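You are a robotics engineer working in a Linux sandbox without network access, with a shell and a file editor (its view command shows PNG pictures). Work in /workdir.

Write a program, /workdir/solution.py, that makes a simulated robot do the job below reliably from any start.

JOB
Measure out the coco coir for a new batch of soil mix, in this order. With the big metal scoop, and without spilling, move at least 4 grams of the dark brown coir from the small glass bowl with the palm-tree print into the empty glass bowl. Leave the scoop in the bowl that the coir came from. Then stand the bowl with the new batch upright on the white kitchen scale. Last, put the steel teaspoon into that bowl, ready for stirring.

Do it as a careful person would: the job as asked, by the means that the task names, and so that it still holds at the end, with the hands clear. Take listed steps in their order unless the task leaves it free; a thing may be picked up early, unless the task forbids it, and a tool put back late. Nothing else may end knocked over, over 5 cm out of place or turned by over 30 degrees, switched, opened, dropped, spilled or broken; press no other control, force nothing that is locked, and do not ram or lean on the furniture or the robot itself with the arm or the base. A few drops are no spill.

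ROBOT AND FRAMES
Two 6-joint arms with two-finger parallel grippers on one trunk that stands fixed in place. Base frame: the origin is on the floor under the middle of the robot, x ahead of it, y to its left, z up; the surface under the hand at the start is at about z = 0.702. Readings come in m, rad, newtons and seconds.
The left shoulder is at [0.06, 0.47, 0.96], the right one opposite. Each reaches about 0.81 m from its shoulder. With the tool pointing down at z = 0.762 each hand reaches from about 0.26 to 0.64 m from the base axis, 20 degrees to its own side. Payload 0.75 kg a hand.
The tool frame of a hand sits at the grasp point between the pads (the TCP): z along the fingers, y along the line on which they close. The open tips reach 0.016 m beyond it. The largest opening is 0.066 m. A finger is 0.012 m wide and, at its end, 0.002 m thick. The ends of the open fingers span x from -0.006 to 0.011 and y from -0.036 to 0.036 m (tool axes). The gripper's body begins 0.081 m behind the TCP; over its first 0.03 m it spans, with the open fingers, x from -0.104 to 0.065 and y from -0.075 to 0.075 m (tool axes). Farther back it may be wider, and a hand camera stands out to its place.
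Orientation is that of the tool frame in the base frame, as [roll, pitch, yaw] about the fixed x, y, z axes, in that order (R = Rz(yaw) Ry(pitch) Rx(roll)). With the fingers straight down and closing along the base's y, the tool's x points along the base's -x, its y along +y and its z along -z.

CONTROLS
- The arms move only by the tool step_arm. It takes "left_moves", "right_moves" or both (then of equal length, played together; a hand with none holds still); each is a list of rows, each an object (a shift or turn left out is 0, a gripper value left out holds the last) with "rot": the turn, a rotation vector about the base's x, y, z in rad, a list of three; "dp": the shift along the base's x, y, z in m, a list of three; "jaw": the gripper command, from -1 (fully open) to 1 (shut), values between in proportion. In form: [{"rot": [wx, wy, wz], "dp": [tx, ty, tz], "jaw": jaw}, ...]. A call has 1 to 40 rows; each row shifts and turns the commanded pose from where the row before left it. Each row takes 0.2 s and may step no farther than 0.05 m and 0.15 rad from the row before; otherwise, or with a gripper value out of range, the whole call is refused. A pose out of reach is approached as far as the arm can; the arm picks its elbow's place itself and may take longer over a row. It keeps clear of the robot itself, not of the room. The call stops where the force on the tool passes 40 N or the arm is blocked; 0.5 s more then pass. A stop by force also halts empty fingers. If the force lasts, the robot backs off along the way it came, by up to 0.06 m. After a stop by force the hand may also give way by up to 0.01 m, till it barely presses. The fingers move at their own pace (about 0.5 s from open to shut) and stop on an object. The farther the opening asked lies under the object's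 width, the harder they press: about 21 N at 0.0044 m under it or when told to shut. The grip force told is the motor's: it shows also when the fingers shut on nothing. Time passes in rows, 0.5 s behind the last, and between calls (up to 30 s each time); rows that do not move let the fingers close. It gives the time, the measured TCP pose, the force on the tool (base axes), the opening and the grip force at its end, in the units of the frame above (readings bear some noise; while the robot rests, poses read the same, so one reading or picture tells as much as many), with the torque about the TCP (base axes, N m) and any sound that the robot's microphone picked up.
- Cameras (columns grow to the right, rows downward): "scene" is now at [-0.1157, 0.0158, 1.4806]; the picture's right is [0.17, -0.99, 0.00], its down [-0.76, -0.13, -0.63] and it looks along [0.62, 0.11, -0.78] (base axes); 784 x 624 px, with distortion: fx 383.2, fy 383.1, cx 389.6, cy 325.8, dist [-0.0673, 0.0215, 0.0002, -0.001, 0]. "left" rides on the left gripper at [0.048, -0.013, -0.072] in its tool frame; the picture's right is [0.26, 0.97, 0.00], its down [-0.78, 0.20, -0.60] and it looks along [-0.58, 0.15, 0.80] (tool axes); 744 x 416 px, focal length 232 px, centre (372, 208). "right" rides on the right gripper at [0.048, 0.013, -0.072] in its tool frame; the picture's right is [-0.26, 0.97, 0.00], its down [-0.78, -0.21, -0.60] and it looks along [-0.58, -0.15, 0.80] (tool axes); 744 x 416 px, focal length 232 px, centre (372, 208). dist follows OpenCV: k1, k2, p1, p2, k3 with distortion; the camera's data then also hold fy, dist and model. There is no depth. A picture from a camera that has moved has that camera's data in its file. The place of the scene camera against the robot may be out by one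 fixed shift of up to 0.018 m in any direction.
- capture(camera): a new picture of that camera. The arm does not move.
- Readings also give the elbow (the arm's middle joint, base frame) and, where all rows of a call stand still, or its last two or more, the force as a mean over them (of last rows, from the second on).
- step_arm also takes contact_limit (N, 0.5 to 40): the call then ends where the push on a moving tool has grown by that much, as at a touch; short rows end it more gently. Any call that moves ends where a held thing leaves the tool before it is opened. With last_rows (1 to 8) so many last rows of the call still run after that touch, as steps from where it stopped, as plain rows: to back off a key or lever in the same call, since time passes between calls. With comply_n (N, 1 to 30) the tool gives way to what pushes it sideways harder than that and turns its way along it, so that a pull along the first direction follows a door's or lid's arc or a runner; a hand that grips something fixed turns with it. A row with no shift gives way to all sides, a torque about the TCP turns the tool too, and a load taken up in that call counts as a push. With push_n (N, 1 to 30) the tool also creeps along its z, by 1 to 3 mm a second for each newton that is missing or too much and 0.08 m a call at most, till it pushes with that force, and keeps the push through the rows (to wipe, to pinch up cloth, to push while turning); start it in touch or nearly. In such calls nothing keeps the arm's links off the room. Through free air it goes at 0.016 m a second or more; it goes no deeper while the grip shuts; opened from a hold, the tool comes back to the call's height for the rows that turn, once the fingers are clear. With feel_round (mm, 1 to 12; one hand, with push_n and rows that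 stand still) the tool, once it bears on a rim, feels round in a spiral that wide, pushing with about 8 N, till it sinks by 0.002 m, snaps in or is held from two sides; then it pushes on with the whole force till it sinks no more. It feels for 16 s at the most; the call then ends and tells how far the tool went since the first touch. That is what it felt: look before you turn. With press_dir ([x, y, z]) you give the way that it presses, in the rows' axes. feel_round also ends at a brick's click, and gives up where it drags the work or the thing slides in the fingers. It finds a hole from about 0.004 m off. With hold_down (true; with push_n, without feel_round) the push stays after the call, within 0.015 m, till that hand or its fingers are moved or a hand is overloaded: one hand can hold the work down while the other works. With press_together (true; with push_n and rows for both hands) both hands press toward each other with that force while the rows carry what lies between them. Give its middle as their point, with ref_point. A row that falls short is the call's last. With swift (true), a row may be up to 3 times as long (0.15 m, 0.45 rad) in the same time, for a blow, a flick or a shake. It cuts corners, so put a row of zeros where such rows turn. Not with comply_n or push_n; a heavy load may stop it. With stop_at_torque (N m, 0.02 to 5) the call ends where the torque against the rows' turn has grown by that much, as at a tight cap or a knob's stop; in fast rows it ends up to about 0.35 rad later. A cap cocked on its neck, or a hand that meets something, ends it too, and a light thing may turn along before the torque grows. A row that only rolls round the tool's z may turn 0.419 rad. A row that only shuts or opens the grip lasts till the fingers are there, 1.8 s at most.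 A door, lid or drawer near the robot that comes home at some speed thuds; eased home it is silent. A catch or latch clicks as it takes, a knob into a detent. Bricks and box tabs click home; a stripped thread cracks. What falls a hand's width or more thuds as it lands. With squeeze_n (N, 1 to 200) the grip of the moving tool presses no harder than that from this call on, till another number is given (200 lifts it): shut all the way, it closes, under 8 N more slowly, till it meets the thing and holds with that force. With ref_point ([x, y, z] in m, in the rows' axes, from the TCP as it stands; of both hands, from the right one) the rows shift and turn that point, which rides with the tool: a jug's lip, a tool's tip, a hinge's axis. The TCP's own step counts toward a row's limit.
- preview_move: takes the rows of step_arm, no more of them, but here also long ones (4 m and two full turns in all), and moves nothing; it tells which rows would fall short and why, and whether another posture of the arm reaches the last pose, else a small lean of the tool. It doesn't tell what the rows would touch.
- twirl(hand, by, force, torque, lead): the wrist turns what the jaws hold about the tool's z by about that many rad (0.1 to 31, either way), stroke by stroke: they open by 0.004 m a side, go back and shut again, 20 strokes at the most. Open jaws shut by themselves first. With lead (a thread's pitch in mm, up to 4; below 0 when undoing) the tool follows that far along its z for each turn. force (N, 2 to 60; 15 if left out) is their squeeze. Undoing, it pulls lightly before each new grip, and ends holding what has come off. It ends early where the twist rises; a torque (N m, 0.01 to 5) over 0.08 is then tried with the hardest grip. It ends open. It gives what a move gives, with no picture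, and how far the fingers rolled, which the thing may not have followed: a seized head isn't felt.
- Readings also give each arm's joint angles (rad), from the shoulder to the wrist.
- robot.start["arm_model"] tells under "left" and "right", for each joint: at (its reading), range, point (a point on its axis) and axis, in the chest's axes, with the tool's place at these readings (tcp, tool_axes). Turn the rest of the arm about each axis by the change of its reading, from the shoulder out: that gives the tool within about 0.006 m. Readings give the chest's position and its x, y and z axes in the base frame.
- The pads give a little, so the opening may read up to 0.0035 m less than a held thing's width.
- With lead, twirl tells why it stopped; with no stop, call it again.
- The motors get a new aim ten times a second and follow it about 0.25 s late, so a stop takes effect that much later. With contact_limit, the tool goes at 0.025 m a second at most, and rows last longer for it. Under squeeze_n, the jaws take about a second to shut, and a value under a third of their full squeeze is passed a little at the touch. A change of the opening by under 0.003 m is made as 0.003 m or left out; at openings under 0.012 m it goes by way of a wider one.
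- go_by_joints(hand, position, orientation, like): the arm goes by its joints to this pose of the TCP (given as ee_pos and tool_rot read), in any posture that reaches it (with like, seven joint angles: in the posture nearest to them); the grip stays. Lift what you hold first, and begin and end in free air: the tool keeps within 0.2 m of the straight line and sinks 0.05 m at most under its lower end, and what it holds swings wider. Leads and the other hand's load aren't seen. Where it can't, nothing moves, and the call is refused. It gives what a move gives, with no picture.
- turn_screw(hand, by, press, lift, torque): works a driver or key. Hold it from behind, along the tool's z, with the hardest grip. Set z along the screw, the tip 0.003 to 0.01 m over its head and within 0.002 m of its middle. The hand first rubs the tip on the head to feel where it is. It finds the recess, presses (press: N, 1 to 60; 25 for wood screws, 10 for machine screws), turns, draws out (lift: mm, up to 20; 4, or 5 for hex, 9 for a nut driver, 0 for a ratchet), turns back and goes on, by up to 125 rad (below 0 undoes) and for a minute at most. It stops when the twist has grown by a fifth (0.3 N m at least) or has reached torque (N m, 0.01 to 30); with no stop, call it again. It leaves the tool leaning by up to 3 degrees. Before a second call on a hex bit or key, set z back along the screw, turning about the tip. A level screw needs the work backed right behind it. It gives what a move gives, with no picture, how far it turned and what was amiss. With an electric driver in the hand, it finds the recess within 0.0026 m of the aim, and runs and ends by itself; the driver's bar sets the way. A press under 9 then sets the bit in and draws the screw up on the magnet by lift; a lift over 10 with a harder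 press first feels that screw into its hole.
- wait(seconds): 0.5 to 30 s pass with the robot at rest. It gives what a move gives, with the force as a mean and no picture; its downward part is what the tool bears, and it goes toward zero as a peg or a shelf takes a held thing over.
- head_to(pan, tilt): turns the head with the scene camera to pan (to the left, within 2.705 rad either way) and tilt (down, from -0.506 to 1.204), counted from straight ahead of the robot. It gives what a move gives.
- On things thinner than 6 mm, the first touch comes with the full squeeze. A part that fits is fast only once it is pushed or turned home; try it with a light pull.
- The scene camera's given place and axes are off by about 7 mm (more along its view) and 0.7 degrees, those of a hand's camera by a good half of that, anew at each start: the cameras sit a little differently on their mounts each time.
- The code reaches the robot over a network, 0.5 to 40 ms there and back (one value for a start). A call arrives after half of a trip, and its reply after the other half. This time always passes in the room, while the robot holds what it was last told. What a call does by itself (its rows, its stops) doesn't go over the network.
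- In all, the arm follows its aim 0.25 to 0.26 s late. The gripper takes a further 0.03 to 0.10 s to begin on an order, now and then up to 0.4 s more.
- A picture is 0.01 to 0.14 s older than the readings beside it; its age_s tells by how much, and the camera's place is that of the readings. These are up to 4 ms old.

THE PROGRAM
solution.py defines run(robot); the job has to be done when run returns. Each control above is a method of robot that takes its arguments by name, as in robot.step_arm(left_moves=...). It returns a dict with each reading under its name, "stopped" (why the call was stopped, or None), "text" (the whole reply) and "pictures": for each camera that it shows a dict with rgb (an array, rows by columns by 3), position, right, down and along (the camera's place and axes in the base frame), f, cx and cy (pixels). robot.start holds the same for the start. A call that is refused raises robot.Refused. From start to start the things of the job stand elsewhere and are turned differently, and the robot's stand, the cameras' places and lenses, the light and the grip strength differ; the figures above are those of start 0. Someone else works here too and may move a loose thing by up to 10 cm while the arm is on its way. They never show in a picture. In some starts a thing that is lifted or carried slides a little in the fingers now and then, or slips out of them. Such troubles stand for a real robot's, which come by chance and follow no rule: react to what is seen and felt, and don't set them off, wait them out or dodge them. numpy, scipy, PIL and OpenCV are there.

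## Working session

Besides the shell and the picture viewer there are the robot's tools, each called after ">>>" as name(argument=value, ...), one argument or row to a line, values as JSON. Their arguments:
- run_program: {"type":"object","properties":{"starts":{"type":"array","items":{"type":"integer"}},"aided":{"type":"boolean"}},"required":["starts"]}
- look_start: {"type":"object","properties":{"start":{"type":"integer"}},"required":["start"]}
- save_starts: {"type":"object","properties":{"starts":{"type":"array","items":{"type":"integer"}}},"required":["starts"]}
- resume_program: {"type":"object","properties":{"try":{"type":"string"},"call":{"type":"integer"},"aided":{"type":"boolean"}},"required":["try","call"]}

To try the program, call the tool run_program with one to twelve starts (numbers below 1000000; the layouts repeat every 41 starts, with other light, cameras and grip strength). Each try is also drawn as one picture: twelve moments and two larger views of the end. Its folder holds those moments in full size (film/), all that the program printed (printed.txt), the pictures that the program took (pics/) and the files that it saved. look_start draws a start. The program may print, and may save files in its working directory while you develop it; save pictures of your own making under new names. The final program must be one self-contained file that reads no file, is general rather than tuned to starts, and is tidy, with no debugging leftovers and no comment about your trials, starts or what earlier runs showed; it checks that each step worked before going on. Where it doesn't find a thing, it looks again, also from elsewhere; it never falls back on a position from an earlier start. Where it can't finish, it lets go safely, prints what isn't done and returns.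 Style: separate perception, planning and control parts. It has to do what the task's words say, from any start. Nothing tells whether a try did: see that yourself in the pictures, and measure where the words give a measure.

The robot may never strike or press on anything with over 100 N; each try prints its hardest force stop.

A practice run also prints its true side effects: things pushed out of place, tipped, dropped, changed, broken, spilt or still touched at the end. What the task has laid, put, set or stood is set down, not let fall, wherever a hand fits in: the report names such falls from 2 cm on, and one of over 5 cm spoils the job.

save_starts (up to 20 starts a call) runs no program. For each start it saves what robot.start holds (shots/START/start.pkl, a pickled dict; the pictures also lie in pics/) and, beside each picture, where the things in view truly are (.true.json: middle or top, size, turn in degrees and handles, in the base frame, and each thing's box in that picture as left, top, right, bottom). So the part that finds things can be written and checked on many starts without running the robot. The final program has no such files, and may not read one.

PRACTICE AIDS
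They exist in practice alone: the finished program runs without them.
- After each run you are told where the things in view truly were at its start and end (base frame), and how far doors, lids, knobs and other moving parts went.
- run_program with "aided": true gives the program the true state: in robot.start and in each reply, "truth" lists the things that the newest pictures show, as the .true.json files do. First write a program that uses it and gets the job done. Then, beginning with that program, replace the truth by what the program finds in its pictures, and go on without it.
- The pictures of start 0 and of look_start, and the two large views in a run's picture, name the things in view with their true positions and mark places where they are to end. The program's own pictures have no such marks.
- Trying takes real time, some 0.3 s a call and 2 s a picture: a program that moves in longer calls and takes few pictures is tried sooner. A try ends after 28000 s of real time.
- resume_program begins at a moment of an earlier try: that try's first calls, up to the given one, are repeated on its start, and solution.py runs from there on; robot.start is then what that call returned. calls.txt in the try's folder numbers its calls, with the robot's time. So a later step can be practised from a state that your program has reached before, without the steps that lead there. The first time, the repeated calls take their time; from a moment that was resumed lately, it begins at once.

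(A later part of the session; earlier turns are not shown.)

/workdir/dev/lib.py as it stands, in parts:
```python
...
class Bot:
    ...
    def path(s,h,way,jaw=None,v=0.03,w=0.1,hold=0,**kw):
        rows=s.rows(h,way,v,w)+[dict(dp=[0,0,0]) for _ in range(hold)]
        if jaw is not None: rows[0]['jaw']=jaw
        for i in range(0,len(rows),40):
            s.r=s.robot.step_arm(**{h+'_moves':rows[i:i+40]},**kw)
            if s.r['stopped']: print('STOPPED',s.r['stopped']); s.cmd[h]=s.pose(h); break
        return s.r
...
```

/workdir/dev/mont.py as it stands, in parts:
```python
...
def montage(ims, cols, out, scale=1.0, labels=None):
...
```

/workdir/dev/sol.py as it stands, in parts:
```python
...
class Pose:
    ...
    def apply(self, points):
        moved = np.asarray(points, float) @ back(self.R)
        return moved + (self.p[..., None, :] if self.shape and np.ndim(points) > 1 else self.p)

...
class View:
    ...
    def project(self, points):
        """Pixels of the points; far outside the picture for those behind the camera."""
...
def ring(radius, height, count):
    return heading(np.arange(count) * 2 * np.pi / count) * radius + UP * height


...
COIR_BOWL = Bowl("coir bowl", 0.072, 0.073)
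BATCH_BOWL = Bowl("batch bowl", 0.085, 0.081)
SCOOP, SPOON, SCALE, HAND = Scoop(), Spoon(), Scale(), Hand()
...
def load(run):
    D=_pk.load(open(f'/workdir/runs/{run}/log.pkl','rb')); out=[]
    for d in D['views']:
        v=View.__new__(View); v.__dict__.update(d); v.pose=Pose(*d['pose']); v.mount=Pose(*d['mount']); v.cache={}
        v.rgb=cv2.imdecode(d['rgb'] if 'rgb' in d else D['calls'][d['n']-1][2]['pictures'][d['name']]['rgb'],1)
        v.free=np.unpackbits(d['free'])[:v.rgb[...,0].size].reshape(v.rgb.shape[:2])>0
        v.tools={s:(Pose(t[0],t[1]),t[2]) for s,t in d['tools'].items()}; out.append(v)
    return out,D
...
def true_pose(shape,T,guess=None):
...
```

View /workdir/view/m2.png

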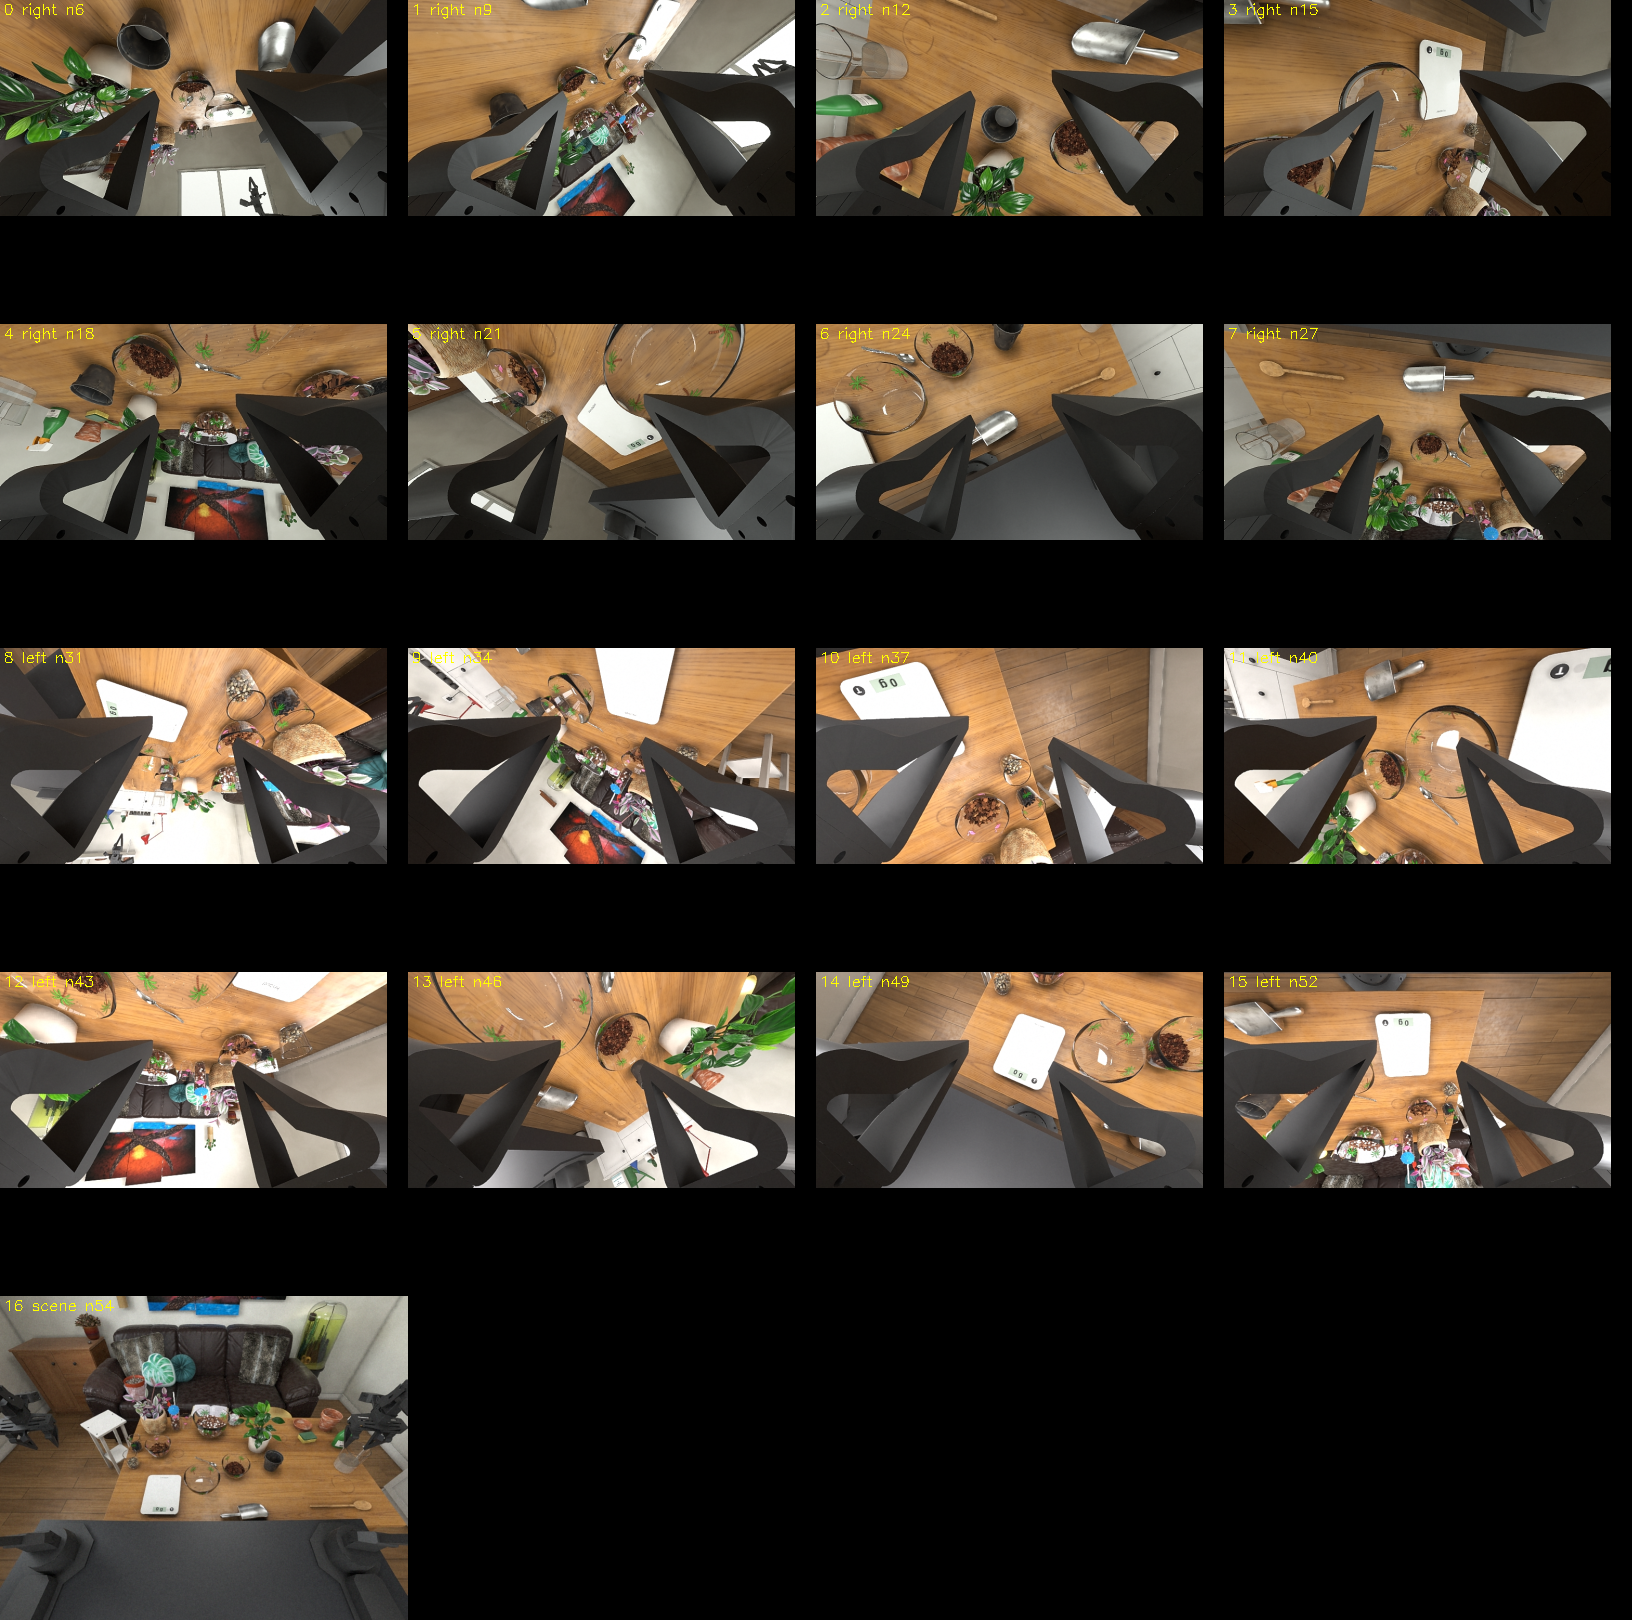

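View /workdir/view/m1.png

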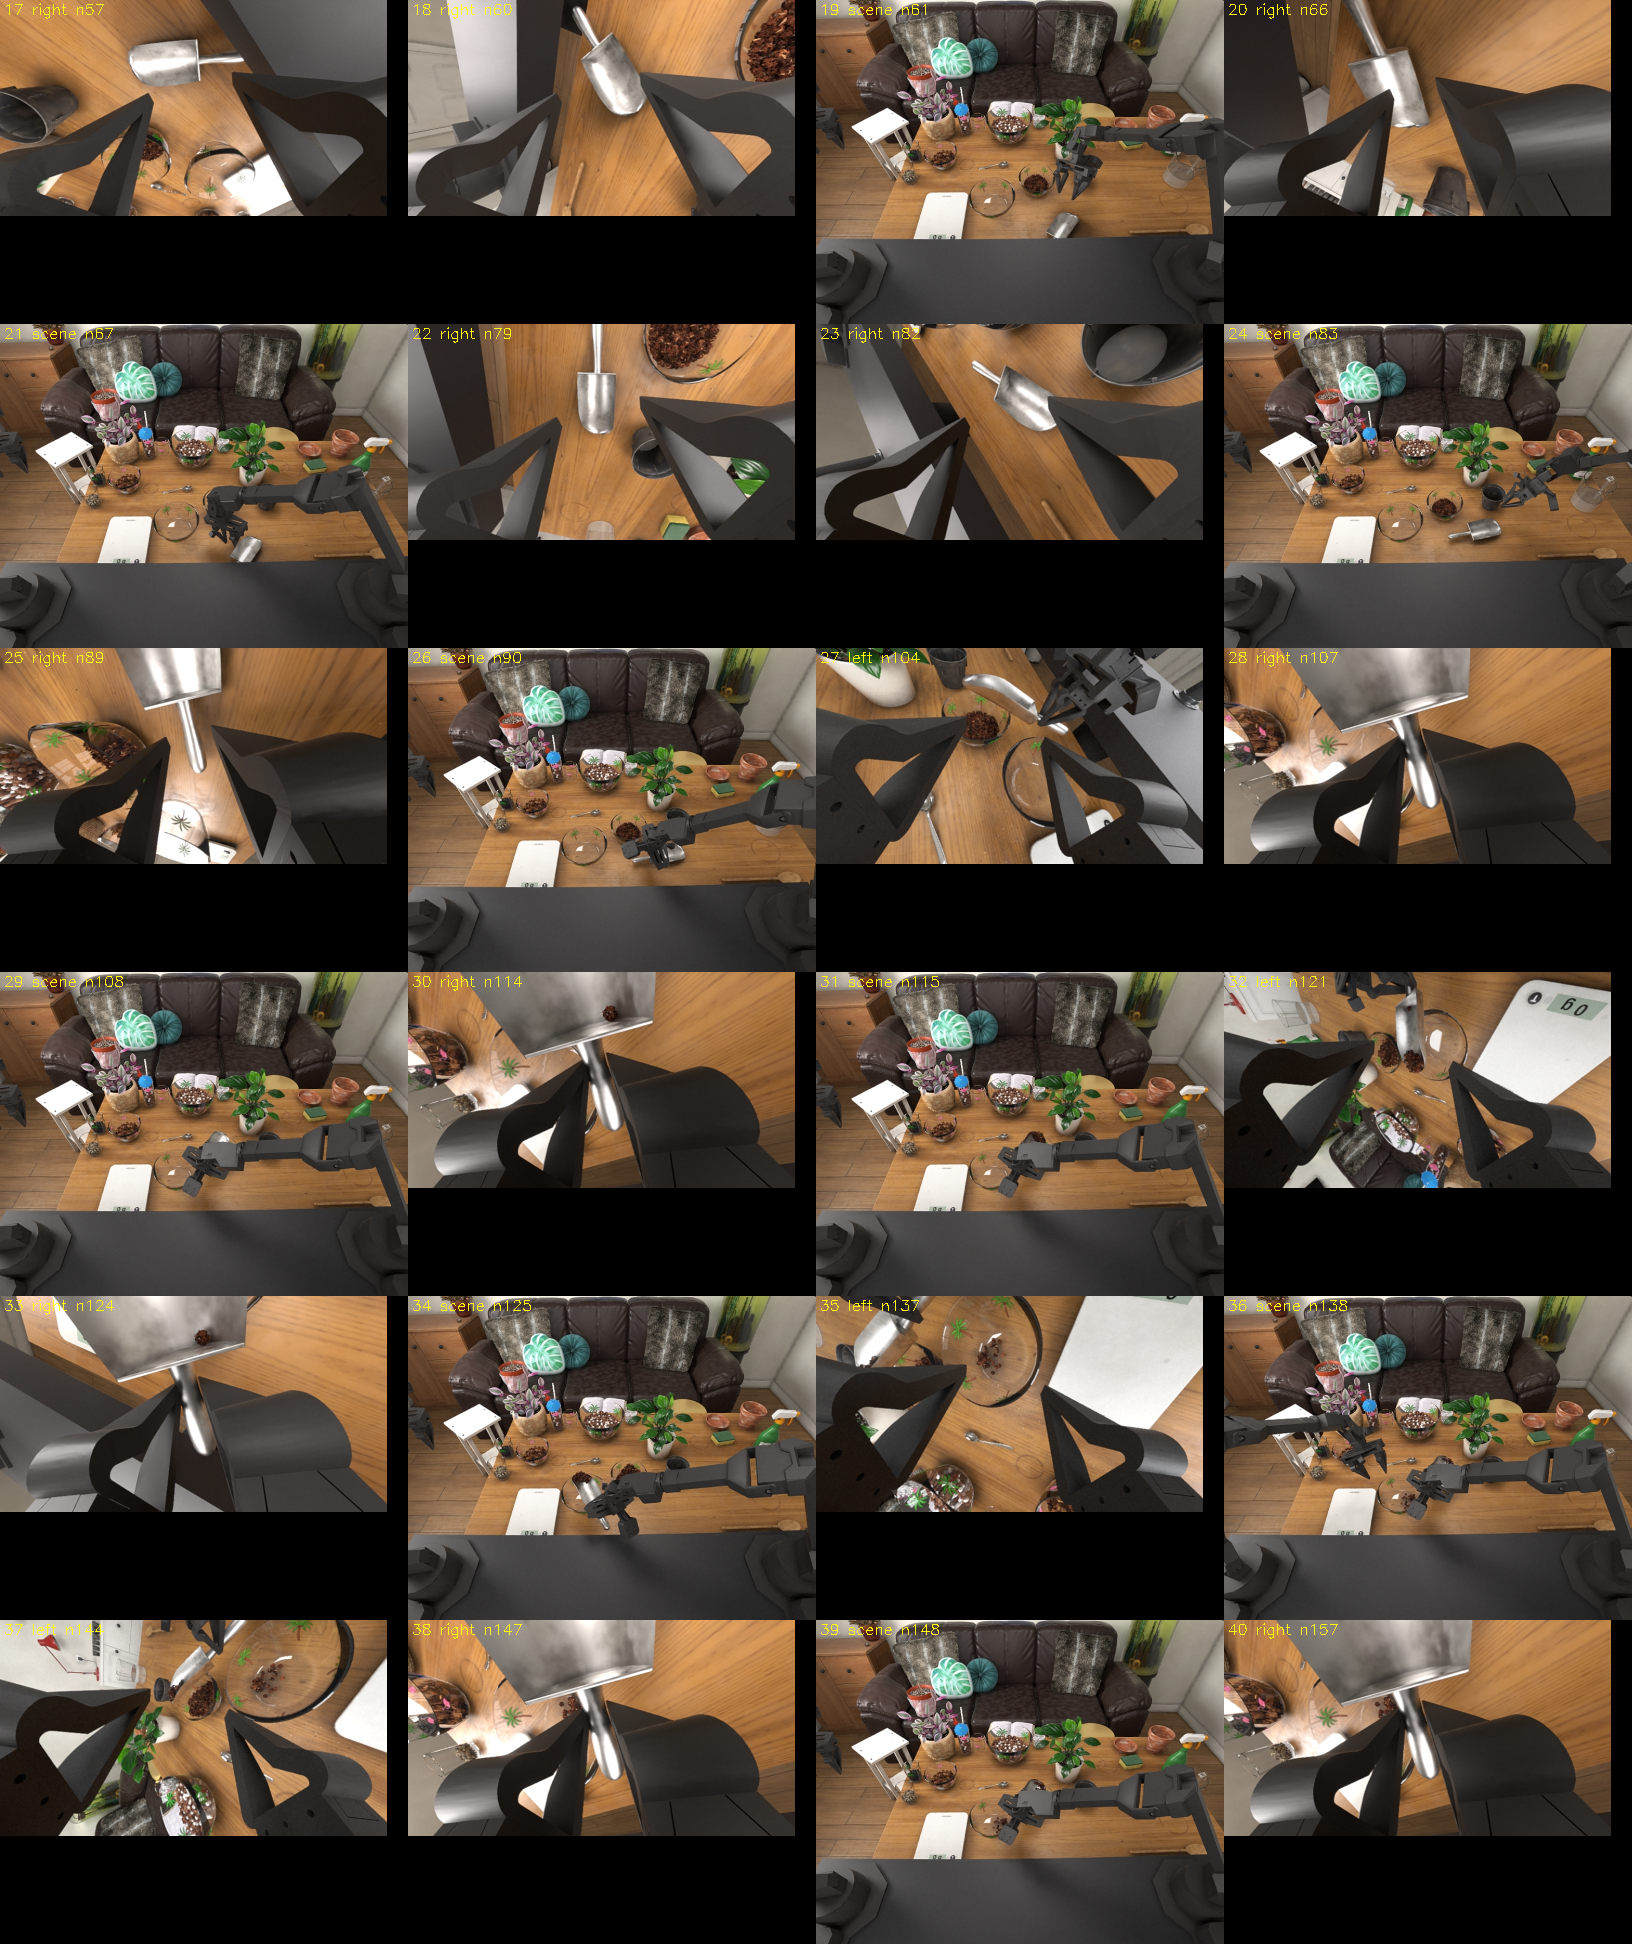

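```bash
cd /workdir; export OMP_NUM_THREADS=1 OPENBLAS_NUM_THREADS=1; cat > dev/z1.py <<'E'
import sys; sys.path.insert(0,'/workdir/dev')
from sol import *; from mont import montage
def crop(v,X,size=300,draw=None,im=None,pad=1.15):
    u=v.project(X); c=(u.min(0)+u.max(0))/2; s=size/(pad*np.ptp(u,axis=0).max()); M=np.array([[s,0,size/2-s*c[0]],[0,s,size/2-s*c[1]]])
    o=cv2.warpAffine(np.ascontiguousarray(v.rgb[...,::-1]) if im is None else im,M,(size,size),flags=cv2.INTER_CUBIC)
    for pts,col in draw or []:
        for p in v.project(pts)*s+M[:,2]: cv2.circle(o,(int(round(p[0]*4)),int(round(p[1]*4))),4,col,-1,cv2.LINE_AA,2)
    return o
if __name__=='__main__':
    ims=[];lab=[]
    for run,sh,ks in (('017_start29',COIR_BOWL,(4,6,13,16)),('017_start29',BATCH_BOWL,(6,11,14,16)),('017_start34',BATCH_BOWL,(35,37)),('017_start29',SPOON,(4,6,12,14,16))):
        V,D=load(run)
        for k in ks:
            v=V[k]; T=true_pose(sh,v.truth); X=T.apply(ring(sh.radius,sh.height,24) if sh is not SPOON else sh.hull[::5])
            ims.append(crop(v,X,330,[(X,(255,0,0))],pad=1.25)); lab.append(f'{k}')
    montage(ims,5,'view/m1.png',1,lab)
E
python3 dev/z1.py
```

```text
(no output)
```

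View /workdir/view/m1.png

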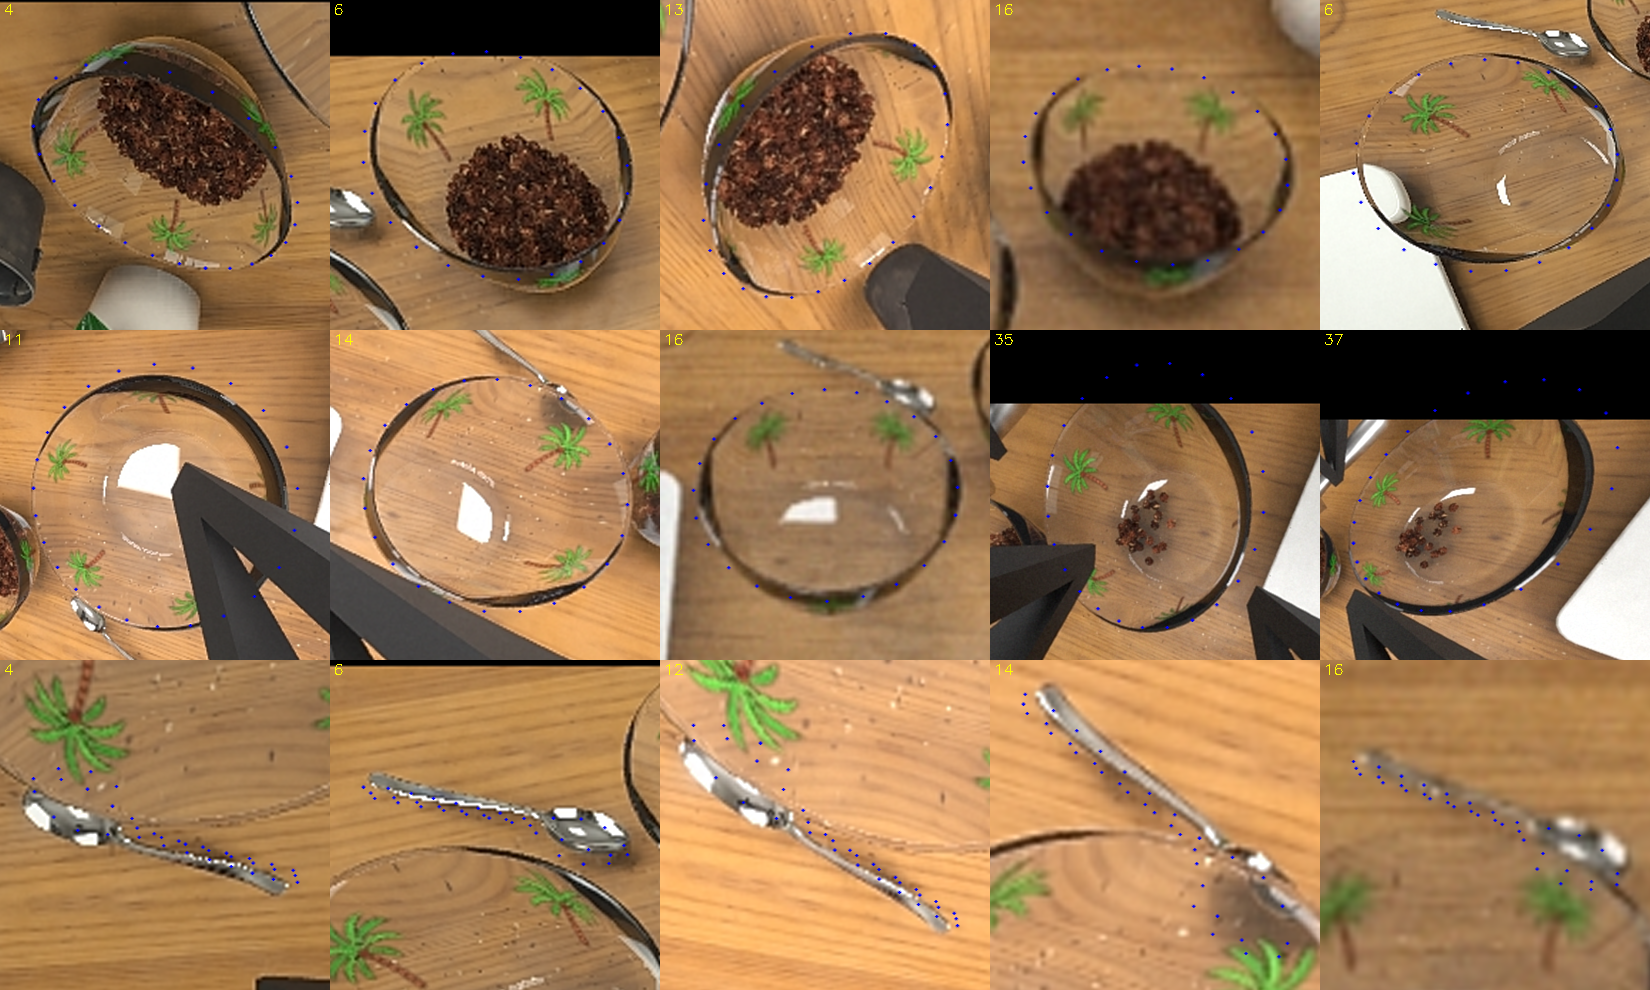

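```bash
cd /workdir; export OMP_NUM_THREADS=1 OPENBLAS_NUM_THREADS=1; cat > /tmp/m.py <<'E'
import sys; sys.path.insert(0,'/workdir/dev')
from sol import *; from mont import montage
V,D=load('017_start34'); ims=[]
for k in (17,25,28,33,27,35):
    v=V[k]; T,o=v.tools[v.name]; im=v.rgb[...,::-1].copy(); im=(255*(im/255.)**0.6).astype(np.uint8)
    # back-project grid helpers
    for side in (1,-1):
        for z,x0,x1,t in [(16,-6,11,2),(0,-8,13,8),(-25,-12,22,17),(-45,-15,30,26),(-65,-18,36,36)]:
            q=np.array([[x0,0,z],[x1,0,z],[x1,t,z],[x0,t,z]])/1000; q[:,1]=side*(q[:,1]+o/2)
            cv2.polylines(im,[v.project(T.apply(q)).astype(np.int32)],True,(0,255,0),1)
    ims.append(im)
montage(ims,2,'/workdir/view/m1.png',1)
E
python3 /tmp/m.py
```

```text
(no output)
```

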